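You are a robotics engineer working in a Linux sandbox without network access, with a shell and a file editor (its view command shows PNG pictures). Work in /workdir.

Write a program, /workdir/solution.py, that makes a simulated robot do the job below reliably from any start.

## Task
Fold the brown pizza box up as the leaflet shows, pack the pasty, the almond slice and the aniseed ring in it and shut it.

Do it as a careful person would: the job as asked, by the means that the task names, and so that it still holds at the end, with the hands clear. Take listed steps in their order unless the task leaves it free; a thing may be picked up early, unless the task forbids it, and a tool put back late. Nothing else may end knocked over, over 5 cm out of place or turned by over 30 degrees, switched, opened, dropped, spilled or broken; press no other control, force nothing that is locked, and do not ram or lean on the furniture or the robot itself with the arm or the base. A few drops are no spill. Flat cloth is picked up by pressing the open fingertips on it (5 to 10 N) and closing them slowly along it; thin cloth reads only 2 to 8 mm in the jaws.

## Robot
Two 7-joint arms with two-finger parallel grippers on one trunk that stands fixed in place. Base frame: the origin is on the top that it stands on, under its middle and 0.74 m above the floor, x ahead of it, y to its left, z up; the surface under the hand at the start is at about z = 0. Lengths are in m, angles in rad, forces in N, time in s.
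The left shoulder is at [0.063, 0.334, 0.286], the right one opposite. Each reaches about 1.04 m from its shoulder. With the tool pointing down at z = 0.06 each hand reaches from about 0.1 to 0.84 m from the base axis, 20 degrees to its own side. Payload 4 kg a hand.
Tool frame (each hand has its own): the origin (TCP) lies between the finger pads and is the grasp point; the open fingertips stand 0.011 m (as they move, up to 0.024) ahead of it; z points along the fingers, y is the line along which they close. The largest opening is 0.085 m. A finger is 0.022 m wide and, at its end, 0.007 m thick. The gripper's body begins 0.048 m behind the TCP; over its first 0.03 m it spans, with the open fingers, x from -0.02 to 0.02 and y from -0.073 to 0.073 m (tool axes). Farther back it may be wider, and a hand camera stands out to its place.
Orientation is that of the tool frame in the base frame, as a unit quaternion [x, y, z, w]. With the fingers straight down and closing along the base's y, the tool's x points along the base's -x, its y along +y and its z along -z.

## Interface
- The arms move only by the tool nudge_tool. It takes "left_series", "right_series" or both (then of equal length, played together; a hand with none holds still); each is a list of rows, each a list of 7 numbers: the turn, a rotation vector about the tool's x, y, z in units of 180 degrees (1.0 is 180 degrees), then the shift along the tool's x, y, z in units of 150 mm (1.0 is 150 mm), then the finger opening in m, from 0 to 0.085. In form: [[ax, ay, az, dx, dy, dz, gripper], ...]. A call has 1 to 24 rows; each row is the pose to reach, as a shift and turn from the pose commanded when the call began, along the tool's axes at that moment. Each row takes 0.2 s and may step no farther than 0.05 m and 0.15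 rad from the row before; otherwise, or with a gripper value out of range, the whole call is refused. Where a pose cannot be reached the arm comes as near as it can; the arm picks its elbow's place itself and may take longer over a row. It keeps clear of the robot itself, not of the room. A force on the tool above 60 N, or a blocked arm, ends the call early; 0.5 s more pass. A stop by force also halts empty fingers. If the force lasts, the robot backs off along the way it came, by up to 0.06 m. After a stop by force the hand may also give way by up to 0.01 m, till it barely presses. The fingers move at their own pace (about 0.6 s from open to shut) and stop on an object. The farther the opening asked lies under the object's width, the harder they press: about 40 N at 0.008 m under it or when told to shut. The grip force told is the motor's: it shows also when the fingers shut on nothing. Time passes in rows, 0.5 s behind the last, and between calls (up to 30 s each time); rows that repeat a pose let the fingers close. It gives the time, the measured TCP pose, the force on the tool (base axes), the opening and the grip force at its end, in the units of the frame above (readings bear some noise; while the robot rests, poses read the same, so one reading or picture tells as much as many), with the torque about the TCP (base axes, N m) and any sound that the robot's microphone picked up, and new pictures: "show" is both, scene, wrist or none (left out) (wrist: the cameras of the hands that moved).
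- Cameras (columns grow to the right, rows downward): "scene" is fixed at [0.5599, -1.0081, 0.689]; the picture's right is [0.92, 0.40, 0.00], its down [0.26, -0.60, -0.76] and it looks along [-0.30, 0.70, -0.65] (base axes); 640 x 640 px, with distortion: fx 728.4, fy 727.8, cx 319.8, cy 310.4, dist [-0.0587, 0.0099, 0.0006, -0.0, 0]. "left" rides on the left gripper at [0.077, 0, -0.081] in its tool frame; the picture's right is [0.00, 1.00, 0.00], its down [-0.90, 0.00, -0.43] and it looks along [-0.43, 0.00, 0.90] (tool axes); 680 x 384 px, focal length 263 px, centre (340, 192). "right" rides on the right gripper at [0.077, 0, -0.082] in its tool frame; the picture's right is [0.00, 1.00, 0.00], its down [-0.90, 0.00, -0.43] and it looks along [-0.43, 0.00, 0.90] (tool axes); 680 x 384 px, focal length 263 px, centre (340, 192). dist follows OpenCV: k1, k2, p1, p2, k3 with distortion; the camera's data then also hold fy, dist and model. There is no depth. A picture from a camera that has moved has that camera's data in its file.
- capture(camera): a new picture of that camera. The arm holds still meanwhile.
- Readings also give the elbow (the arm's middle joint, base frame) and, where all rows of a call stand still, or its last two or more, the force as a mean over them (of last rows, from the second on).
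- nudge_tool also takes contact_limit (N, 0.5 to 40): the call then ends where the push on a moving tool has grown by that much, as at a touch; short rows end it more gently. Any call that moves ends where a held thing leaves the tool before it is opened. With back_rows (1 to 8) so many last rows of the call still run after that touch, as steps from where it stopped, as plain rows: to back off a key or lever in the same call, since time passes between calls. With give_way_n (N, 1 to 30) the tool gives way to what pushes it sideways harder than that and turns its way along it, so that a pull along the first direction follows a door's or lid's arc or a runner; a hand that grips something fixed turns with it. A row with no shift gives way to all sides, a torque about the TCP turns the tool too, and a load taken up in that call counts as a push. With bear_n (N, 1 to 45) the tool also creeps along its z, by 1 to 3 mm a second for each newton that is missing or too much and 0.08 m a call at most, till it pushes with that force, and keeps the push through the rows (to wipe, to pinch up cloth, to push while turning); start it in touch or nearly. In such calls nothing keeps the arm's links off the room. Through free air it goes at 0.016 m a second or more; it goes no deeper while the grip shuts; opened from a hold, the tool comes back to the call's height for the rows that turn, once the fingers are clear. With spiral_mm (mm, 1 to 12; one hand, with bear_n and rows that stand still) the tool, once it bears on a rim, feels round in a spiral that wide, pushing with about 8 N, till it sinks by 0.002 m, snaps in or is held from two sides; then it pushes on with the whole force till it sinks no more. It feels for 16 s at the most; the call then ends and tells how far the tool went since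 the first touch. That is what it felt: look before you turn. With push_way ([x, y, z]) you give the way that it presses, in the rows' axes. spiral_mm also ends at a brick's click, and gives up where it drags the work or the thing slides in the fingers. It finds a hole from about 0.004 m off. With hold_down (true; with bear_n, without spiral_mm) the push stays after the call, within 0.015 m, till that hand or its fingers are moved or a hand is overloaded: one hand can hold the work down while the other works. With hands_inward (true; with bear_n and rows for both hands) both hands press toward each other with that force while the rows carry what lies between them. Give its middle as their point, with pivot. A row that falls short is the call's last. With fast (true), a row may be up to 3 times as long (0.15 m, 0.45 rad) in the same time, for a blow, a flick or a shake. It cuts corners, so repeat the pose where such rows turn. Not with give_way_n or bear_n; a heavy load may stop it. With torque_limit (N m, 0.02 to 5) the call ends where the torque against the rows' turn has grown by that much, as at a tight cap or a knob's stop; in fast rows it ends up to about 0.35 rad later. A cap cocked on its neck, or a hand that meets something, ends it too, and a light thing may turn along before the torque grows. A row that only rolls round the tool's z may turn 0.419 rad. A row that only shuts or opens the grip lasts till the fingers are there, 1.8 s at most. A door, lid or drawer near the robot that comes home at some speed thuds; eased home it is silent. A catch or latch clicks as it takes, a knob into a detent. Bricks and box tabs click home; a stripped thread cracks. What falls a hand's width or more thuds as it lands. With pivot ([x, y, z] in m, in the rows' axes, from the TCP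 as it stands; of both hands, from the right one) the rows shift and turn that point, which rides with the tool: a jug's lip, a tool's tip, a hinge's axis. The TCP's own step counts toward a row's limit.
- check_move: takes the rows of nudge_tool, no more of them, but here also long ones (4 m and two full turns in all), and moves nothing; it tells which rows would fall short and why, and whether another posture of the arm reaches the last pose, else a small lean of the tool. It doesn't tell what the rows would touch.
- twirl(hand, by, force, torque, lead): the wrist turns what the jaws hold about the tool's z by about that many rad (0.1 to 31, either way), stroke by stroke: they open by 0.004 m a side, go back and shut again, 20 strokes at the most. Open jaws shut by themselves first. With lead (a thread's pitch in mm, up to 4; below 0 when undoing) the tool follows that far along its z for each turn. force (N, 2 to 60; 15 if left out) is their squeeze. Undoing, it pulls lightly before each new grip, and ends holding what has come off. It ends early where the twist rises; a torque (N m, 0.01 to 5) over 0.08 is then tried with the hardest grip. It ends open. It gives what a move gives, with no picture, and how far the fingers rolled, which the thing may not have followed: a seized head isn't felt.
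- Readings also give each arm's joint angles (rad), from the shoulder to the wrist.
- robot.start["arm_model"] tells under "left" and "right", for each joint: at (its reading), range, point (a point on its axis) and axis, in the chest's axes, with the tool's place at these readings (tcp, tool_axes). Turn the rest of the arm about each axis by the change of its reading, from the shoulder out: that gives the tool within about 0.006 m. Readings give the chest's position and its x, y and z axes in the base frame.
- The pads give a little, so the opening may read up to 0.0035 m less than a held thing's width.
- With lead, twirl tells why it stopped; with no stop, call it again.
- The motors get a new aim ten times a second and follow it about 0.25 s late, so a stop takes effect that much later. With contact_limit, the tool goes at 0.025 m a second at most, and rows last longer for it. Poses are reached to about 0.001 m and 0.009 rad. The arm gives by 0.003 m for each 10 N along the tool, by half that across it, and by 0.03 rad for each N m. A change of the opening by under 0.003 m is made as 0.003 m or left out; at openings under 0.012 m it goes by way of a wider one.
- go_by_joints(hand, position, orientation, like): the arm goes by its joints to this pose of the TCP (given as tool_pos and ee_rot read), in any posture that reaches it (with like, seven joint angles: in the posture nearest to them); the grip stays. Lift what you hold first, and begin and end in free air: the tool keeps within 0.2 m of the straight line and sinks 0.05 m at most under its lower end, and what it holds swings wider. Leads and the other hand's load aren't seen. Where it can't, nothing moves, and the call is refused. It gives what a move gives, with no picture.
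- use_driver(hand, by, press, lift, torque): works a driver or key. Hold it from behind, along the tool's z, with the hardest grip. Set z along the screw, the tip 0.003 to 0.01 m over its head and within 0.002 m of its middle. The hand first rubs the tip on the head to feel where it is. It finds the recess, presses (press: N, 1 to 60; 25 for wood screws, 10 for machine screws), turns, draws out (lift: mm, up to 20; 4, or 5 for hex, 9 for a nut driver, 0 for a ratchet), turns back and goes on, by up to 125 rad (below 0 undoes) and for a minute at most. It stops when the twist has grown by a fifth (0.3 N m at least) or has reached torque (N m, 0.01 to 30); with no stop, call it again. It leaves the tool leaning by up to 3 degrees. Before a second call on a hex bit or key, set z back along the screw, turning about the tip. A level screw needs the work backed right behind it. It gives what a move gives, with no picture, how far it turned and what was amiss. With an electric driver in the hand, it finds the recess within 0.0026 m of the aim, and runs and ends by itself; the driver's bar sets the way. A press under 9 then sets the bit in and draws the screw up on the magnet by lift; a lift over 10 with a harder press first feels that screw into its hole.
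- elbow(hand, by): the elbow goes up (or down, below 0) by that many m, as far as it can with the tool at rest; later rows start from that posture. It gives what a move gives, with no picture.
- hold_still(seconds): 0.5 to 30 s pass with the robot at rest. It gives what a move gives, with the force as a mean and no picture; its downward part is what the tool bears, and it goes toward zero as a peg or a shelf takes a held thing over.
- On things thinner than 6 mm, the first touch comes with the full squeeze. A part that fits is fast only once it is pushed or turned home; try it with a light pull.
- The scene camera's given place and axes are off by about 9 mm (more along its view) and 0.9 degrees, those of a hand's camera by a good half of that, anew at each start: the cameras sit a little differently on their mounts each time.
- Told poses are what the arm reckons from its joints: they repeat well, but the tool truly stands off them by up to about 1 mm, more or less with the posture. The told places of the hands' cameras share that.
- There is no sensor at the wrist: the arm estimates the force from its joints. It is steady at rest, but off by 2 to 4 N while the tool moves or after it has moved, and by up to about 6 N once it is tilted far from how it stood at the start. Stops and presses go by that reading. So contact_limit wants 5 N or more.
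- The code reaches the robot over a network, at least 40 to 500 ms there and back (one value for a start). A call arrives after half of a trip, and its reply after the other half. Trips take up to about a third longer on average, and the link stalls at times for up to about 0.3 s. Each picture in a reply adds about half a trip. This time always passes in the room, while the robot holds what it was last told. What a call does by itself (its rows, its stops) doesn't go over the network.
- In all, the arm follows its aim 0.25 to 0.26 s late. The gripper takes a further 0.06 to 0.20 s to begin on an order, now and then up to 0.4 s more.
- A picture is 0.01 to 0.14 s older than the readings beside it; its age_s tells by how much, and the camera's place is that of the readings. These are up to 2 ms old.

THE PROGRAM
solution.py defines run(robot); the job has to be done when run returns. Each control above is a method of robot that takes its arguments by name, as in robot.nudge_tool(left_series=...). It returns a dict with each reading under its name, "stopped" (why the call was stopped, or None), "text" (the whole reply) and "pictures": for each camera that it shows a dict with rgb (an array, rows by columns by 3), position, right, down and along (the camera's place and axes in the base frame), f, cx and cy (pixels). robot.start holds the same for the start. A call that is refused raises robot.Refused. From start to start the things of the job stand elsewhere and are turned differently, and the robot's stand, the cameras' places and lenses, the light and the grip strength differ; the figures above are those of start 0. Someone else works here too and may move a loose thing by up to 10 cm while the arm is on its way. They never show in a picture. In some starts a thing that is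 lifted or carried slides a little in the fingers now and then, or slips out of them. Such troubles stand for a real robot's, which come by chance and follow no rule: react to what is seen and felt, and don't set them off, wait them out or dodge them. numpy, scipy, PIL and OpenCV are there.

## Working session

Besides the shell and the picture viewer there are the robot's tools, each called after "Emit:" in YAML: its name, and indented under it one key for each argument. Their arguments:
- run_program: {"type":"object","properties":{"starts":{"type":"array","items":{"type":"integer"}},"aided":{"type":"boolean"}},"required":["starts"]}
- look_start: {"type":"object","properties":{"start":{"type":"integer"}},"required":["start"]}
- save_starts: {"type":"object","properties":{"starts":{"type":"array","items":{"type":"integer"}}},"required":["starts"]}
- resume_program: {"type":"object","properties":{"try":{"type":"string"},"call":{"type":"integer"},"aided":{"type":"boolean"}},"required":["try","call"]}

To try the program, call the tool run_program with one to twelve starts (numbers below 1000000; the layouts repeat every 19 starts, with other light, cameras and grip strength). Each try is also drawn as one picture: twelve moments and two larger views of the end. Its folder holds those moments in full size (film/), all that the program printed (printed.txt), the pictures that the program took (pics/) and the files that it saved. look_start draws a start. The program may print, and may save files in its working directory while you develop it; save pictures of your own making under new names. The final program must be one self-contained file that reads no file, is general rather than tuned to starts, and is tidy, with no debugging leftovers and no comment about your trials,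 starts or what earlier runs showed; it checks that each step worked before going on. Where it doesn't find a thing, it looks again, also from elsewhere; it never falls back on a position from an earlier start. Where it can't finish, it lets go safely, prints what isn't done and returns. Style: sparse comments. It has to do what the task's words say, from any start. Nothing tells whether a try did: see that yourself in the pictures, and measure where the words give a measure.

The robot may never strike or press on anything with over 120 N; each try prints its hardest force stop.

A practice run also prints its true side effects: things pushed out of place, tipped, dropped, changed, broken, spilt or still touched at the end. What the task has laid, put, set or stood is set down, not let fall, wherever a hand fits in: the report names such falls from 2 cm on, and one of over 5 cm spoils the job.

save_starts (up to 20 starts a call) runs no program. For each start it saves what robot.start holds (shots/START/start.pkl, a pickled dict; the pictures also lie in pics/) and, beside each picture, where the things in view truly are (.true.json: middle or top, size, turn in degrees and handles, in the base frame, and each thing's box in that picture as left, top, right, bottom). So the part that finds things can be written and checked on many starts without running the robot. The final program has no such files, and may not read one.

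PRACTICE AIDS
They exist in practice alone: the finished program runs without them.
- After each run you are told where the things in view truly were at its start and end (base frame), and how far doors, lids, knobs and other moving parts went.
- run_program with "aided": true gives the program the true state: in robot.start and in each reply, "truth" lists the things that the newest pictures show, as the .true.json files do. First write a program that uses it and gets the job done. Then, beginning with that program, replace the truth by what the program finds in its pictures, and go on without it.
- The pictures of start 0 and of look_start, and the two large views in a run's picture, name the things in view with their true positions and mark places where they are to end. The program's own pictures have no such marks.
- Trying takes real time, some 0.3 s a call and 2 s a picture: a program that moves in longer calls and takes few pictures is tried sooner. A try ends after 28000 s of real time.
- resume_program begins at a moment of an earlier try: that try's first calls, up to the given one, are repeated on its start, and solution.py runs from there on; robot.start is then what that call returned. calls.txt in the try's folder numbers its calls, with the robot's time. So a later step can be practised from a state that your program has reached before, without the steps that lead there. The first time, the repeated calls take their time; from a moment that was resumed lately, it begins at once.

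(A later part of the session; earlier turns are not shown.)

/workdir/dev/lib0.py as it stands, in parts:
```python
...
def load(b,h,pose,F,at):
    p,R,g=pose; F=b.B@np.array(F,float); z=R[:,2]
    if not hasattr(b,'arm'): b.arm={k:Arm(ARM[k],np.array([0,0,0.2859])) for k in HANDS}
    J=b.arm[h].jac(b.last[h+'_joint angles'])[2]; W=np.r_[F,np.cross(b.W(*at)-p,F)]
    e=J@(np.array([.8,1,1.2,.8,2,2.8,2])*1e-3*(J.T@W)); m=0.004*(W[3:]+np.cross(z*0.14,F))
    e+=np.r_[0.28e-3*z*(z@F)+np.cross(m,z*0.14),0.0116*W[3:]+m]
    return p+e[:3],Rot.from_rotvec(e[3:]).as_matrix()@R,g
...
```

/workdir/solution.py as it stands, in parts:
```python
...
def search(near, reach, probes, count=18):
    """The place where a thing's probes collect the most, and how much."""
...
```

```bash
cd /workdir; cat runs/072_*/printed.txt; cat > dev/ends3.py <<'E'
import sys,cv2,numpy as np,glob,re
ims=[]
def add(d,f):
    im=cv2.resize(cv2.convertScaleAbs(cv2.imread(f),alpha=1.3),(400,226),interpolation=cv2.INTER_AREA); cv2.putText(im,d[-3:]+' '+f.split('/')[-1][:5],(3,16),0,.55,(0,255,255),2); ims.append(im)
def brown(f):
    im=np.float32(cv2.imread(f))[20:260,200:480]+6; w=(im[...,2]-im[...,0])/(im[...,2]+im[...,0]); return (w>.15).mean()
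for d in sorted(glob.glob('/workdir/runs/'+sys.argv[1])):
    F=sorted(glob.glob(d+'/pics/*.png'),key=lambda f:int(f.split('/')[-1].split('_')[0]))
    s=''.join(f.split('_')[-1][0] for f in F); k=len(re.search('(lrs)+$',s)[0])
    i=len(F)-(12 if k<=15 else 18)
    add(d,max(F[i:i+2],key=brown)); add(d,max(F[-3:-1],key=brown))
cv2.imwrite('/tmp/o.png',np.vstack([np.hstack(ims[i:i+4]) for i in range(0,len(ims),4)]))
E
python dev/ends3.py '072_*'
python - <<'E'
import glob,re
for d in sorted(glob.glob('/workdir/runs/07[02]_*')):
    s=''.join(l.split()[3][0] for l in open(d+'/calls.txt'))
    # a close look followed by a long run of small calls is one pick
    print(d[-12:],[len(m) for m in re.findall('(?<=nc)n{9,}',s)])
E
```

```text
070_start102 [15, 13, 17]
070_start103 [14, 13, 12]
070_start104 [16, 13, 12]
070_start105 [15, 13, 12]
070_start106 []
070_start107 [12, 15, 14]
070_start108 [17, 14, 20]
070_start109 [14, 16, 15]
070_start110 [13, 13, 13]
070_start111 [16, 13, 15]
070_start112 [16, 14, 16, 12]
070_start113 [15, 13, 12]
072_start106 [11, 15, 15, 23]
072_start114 [12, 15, 15, 13, 14]
072_start115 [14, 12, 10]
072_start116 [14, 14, 19]
072_start117 [13, 13, 16]
072_start118 [15, 17, 13]
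072_start119 [13, 14, 11]
072_start120 [13, 14, 11]
072_start121 [14, 14, 23]
072_start122 [12, 13, 12]
072_start123 [15, 12, 13]
072_start124 [16, 13, 12]
```

View /tmp/o.png

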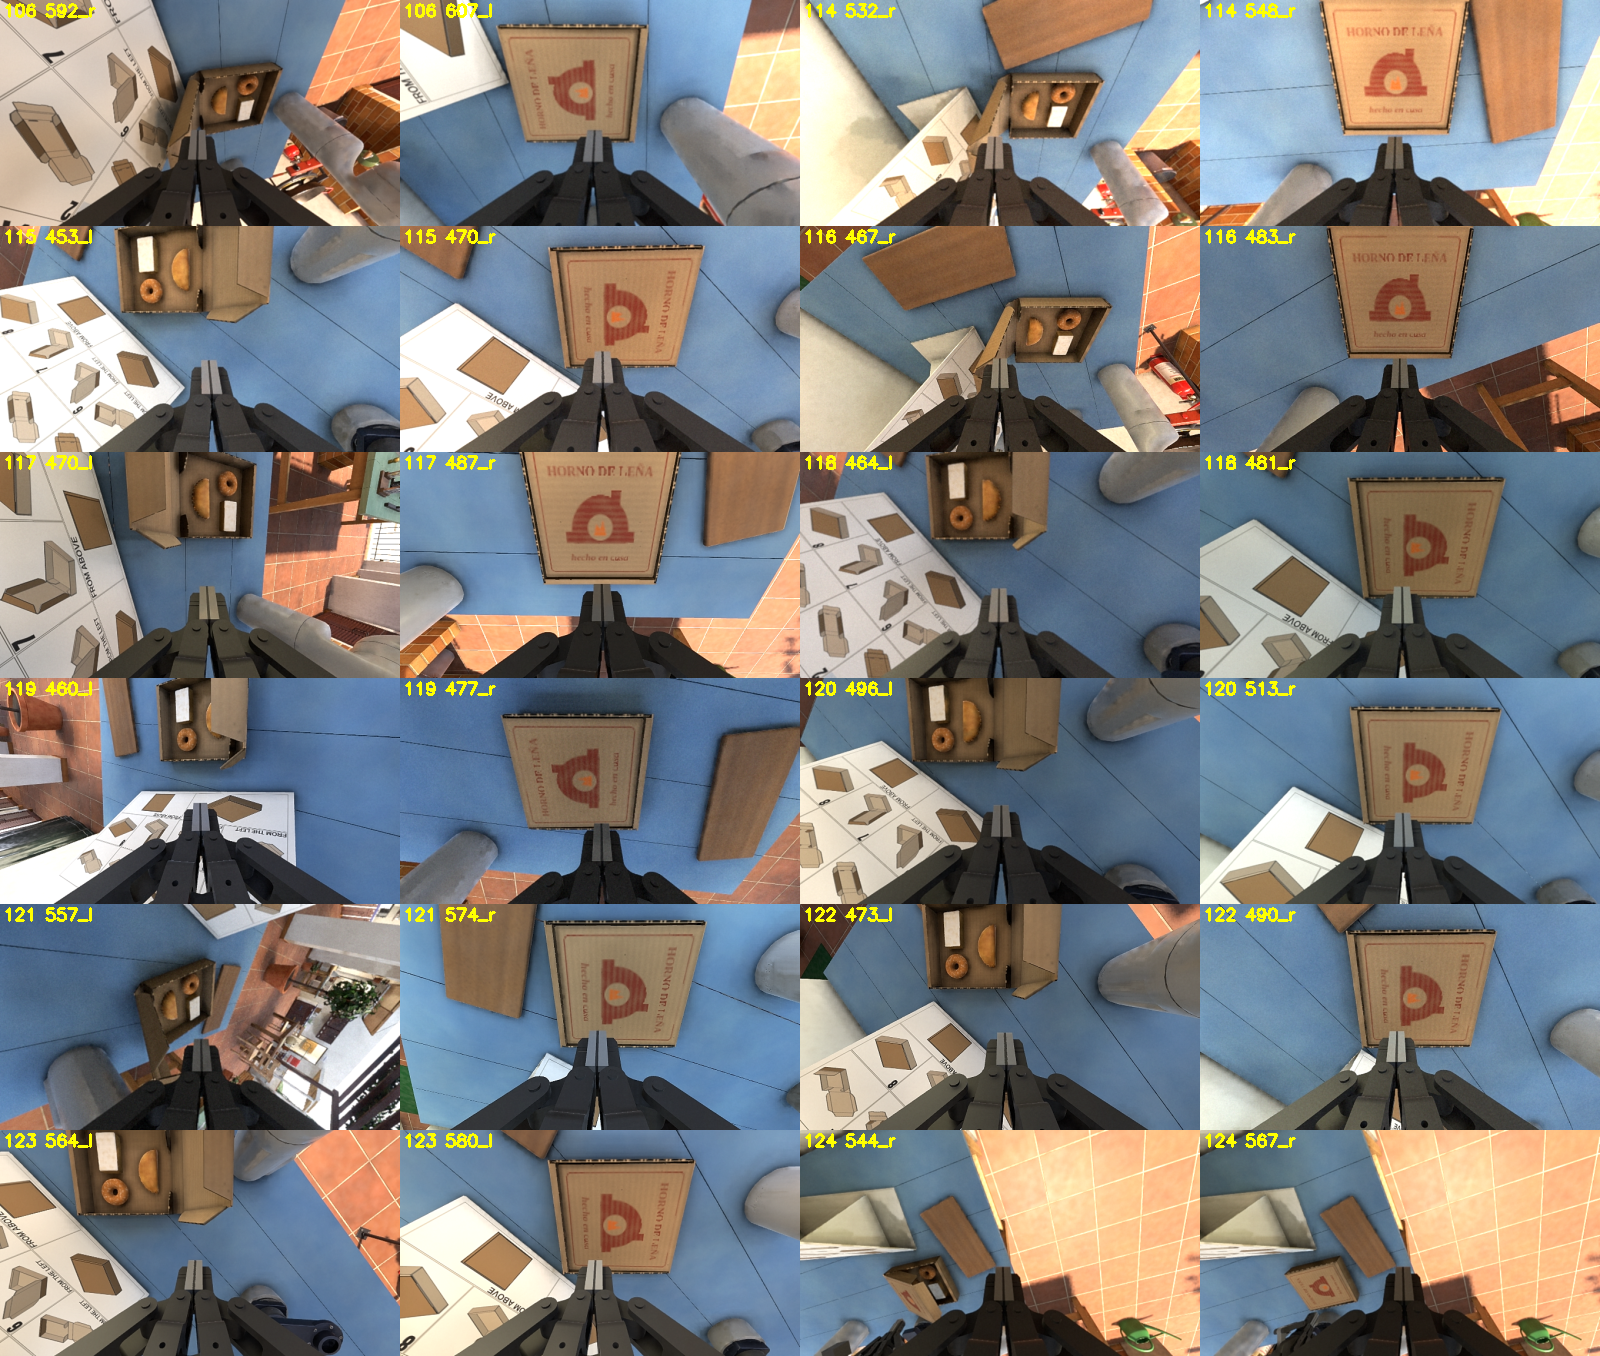

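```bash
cd /workdir && python - <<'E'
import cv2,numpy as np,glob,json
ims=[]
for r in ('070_start112','072_start106','072_start114','072_start124'):
    d='/workdir/runs/'+r
    F=sorted(glob.glob(d+'/pics/*.png'),key=lambda f:int(f.split('/')[-1].split('_')[0]))
    G=[f for f in F if 'scene' not in f and abs(json.load(open(f[:-4]+'.json'))['position'][2]-0.29)<0.0025 and int(f.split('/')[-1][:3])>330]
    print(r,[f.split('/')[-1][:5] for f in G])
    for f in (G[-1:] if '124' in r else G):
        im=cv2.resize(cv2.convertScaleAbs(cv2.imread(f),alpha=1.3),(400,226),interpolation=cv2.INTER_AREA); cv2.putText(im,d[-3:]+' '+f.split('/')[-1][:5],(3,16),0,.55,(0,255,255),2); ims.append(im)
while len(ims)%4: ims.append(0*ims[0])
cv2.imwrite('/tmp/o.png',np.vstack([np.hstack(ims[i:i+4]) for i in range(0,len(ims),4)]))
E
cmp solution.py runs/072_start124/solution.py && echo same; grep -n -i "truth\|pickle\|open(\|debug\|trial\|start [0-9]" solution.py; head -22 solution.py
```

```text
070_start112 ['410_r', '424_r', '426_r', '469_r', '471_r', '493_r', '521_r', '540_r']
072_start106 ['464_r', '487_r', '489_r', '512_r', '514_r', '537_r', '539_r', '570_r']
072_start114 ['389_r', '416_r', '418_r', '445_r', '468_r', '470_r', '491_r', '493_r', '515_r']
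072_start124 ['423_r', '464_r', '466_r', '488_r', '490_r', '511_r']
same
"""Folds the pizza box, packs the three pastries into it and shuts it.

Lengths are in mm, angles in degrees (joints in rad), forces in N; poses are 4 x 4 matrices.
The box's frame lies on the table under the middle of its floor, with y toward the lid.
"""
import contextlib
import itertools
import re
from collections import Counter, namedtuple
from functools import cache, partial

import cv2
import numpy as np
from scipy import ndimage, optimize, sparse, spatial, special
from scipy.spatial.transform import Rotation

X, Y, Z = np.eye(3)


class Failed(Exception):
    """A step could not be carried out."""
```

View /tmp/o.png

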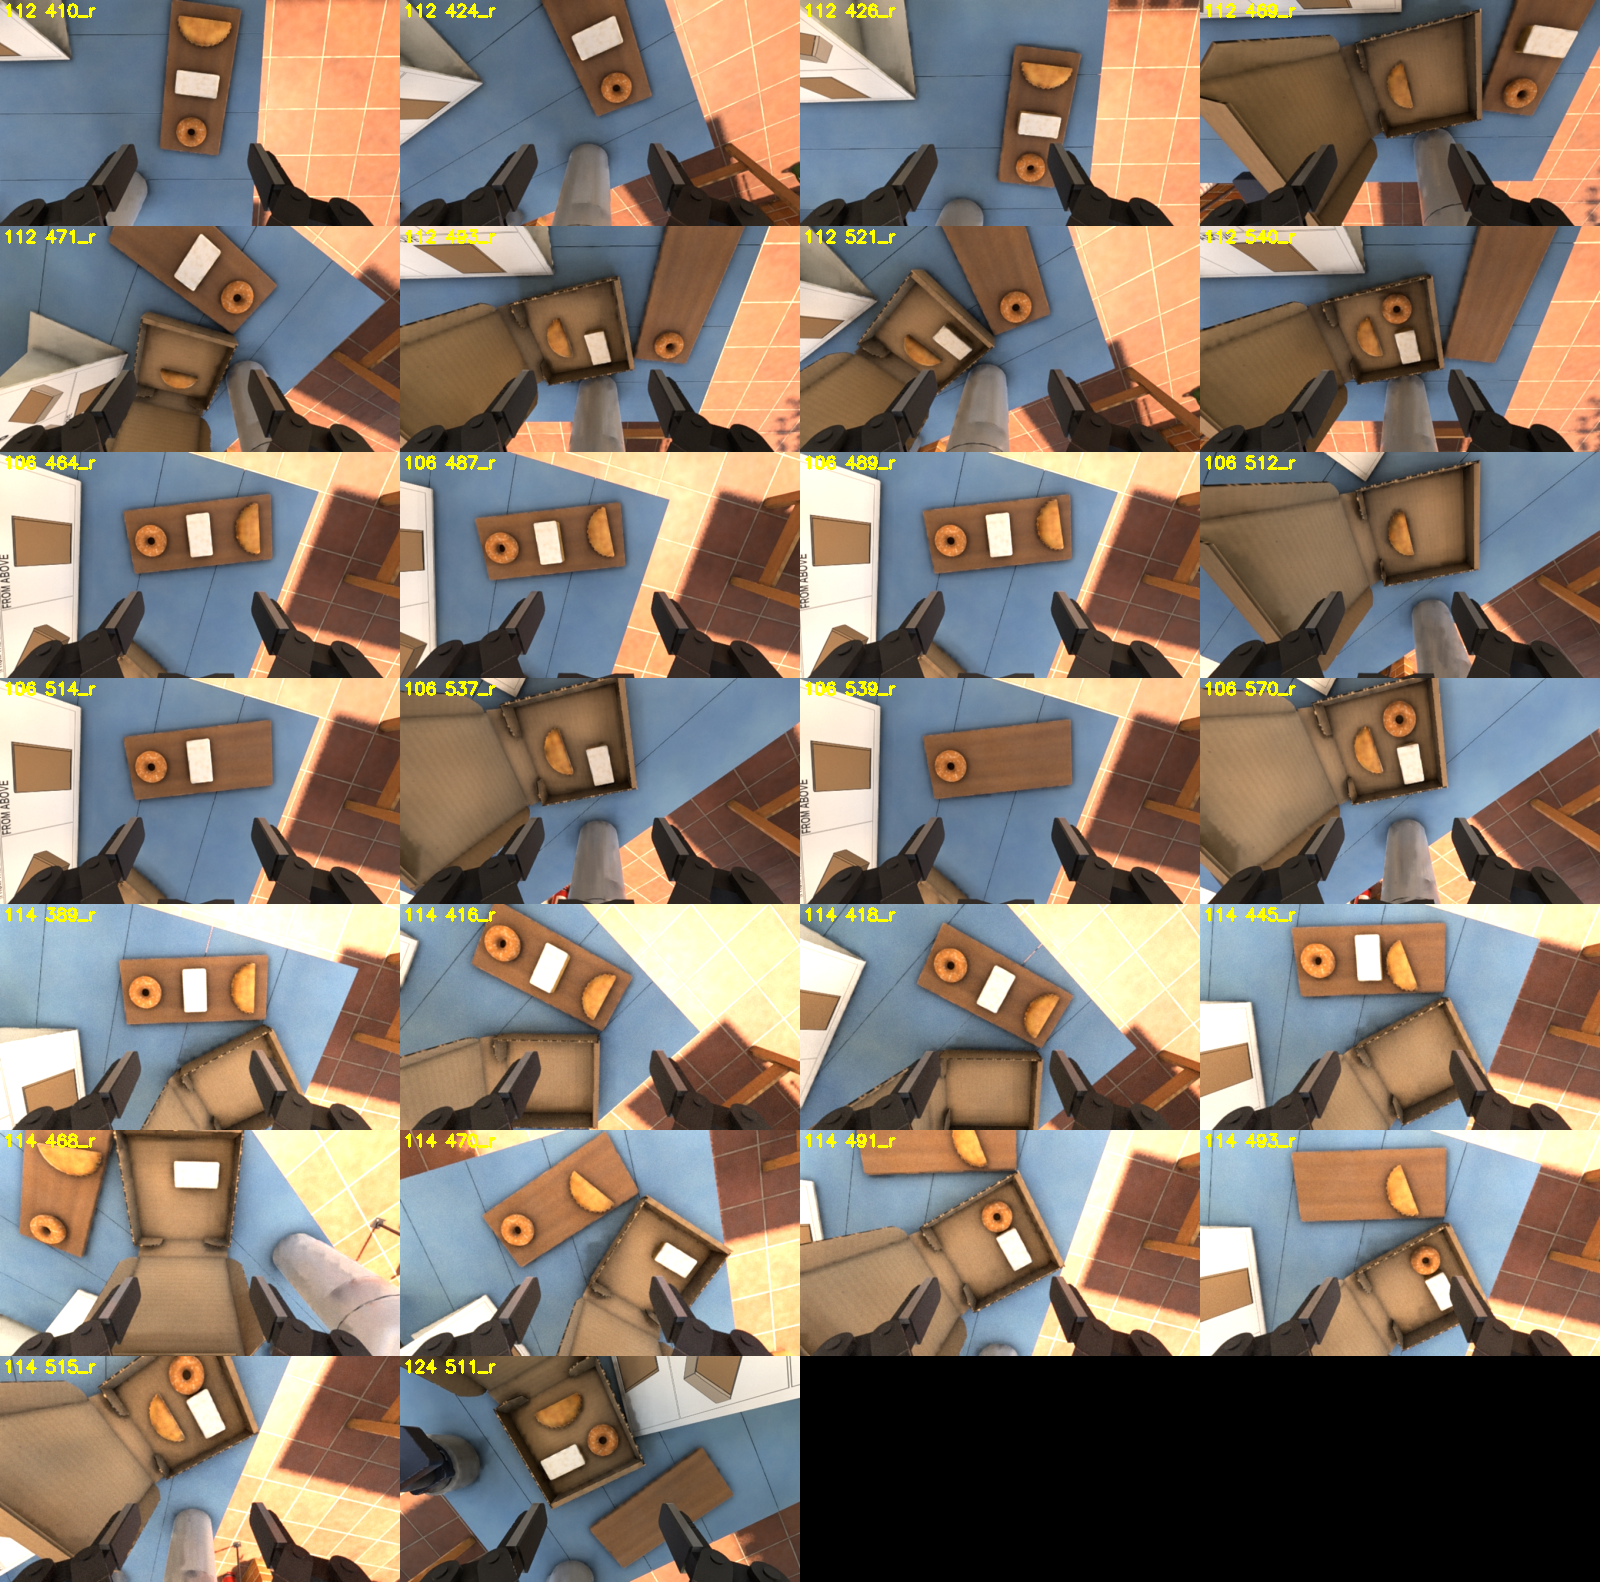

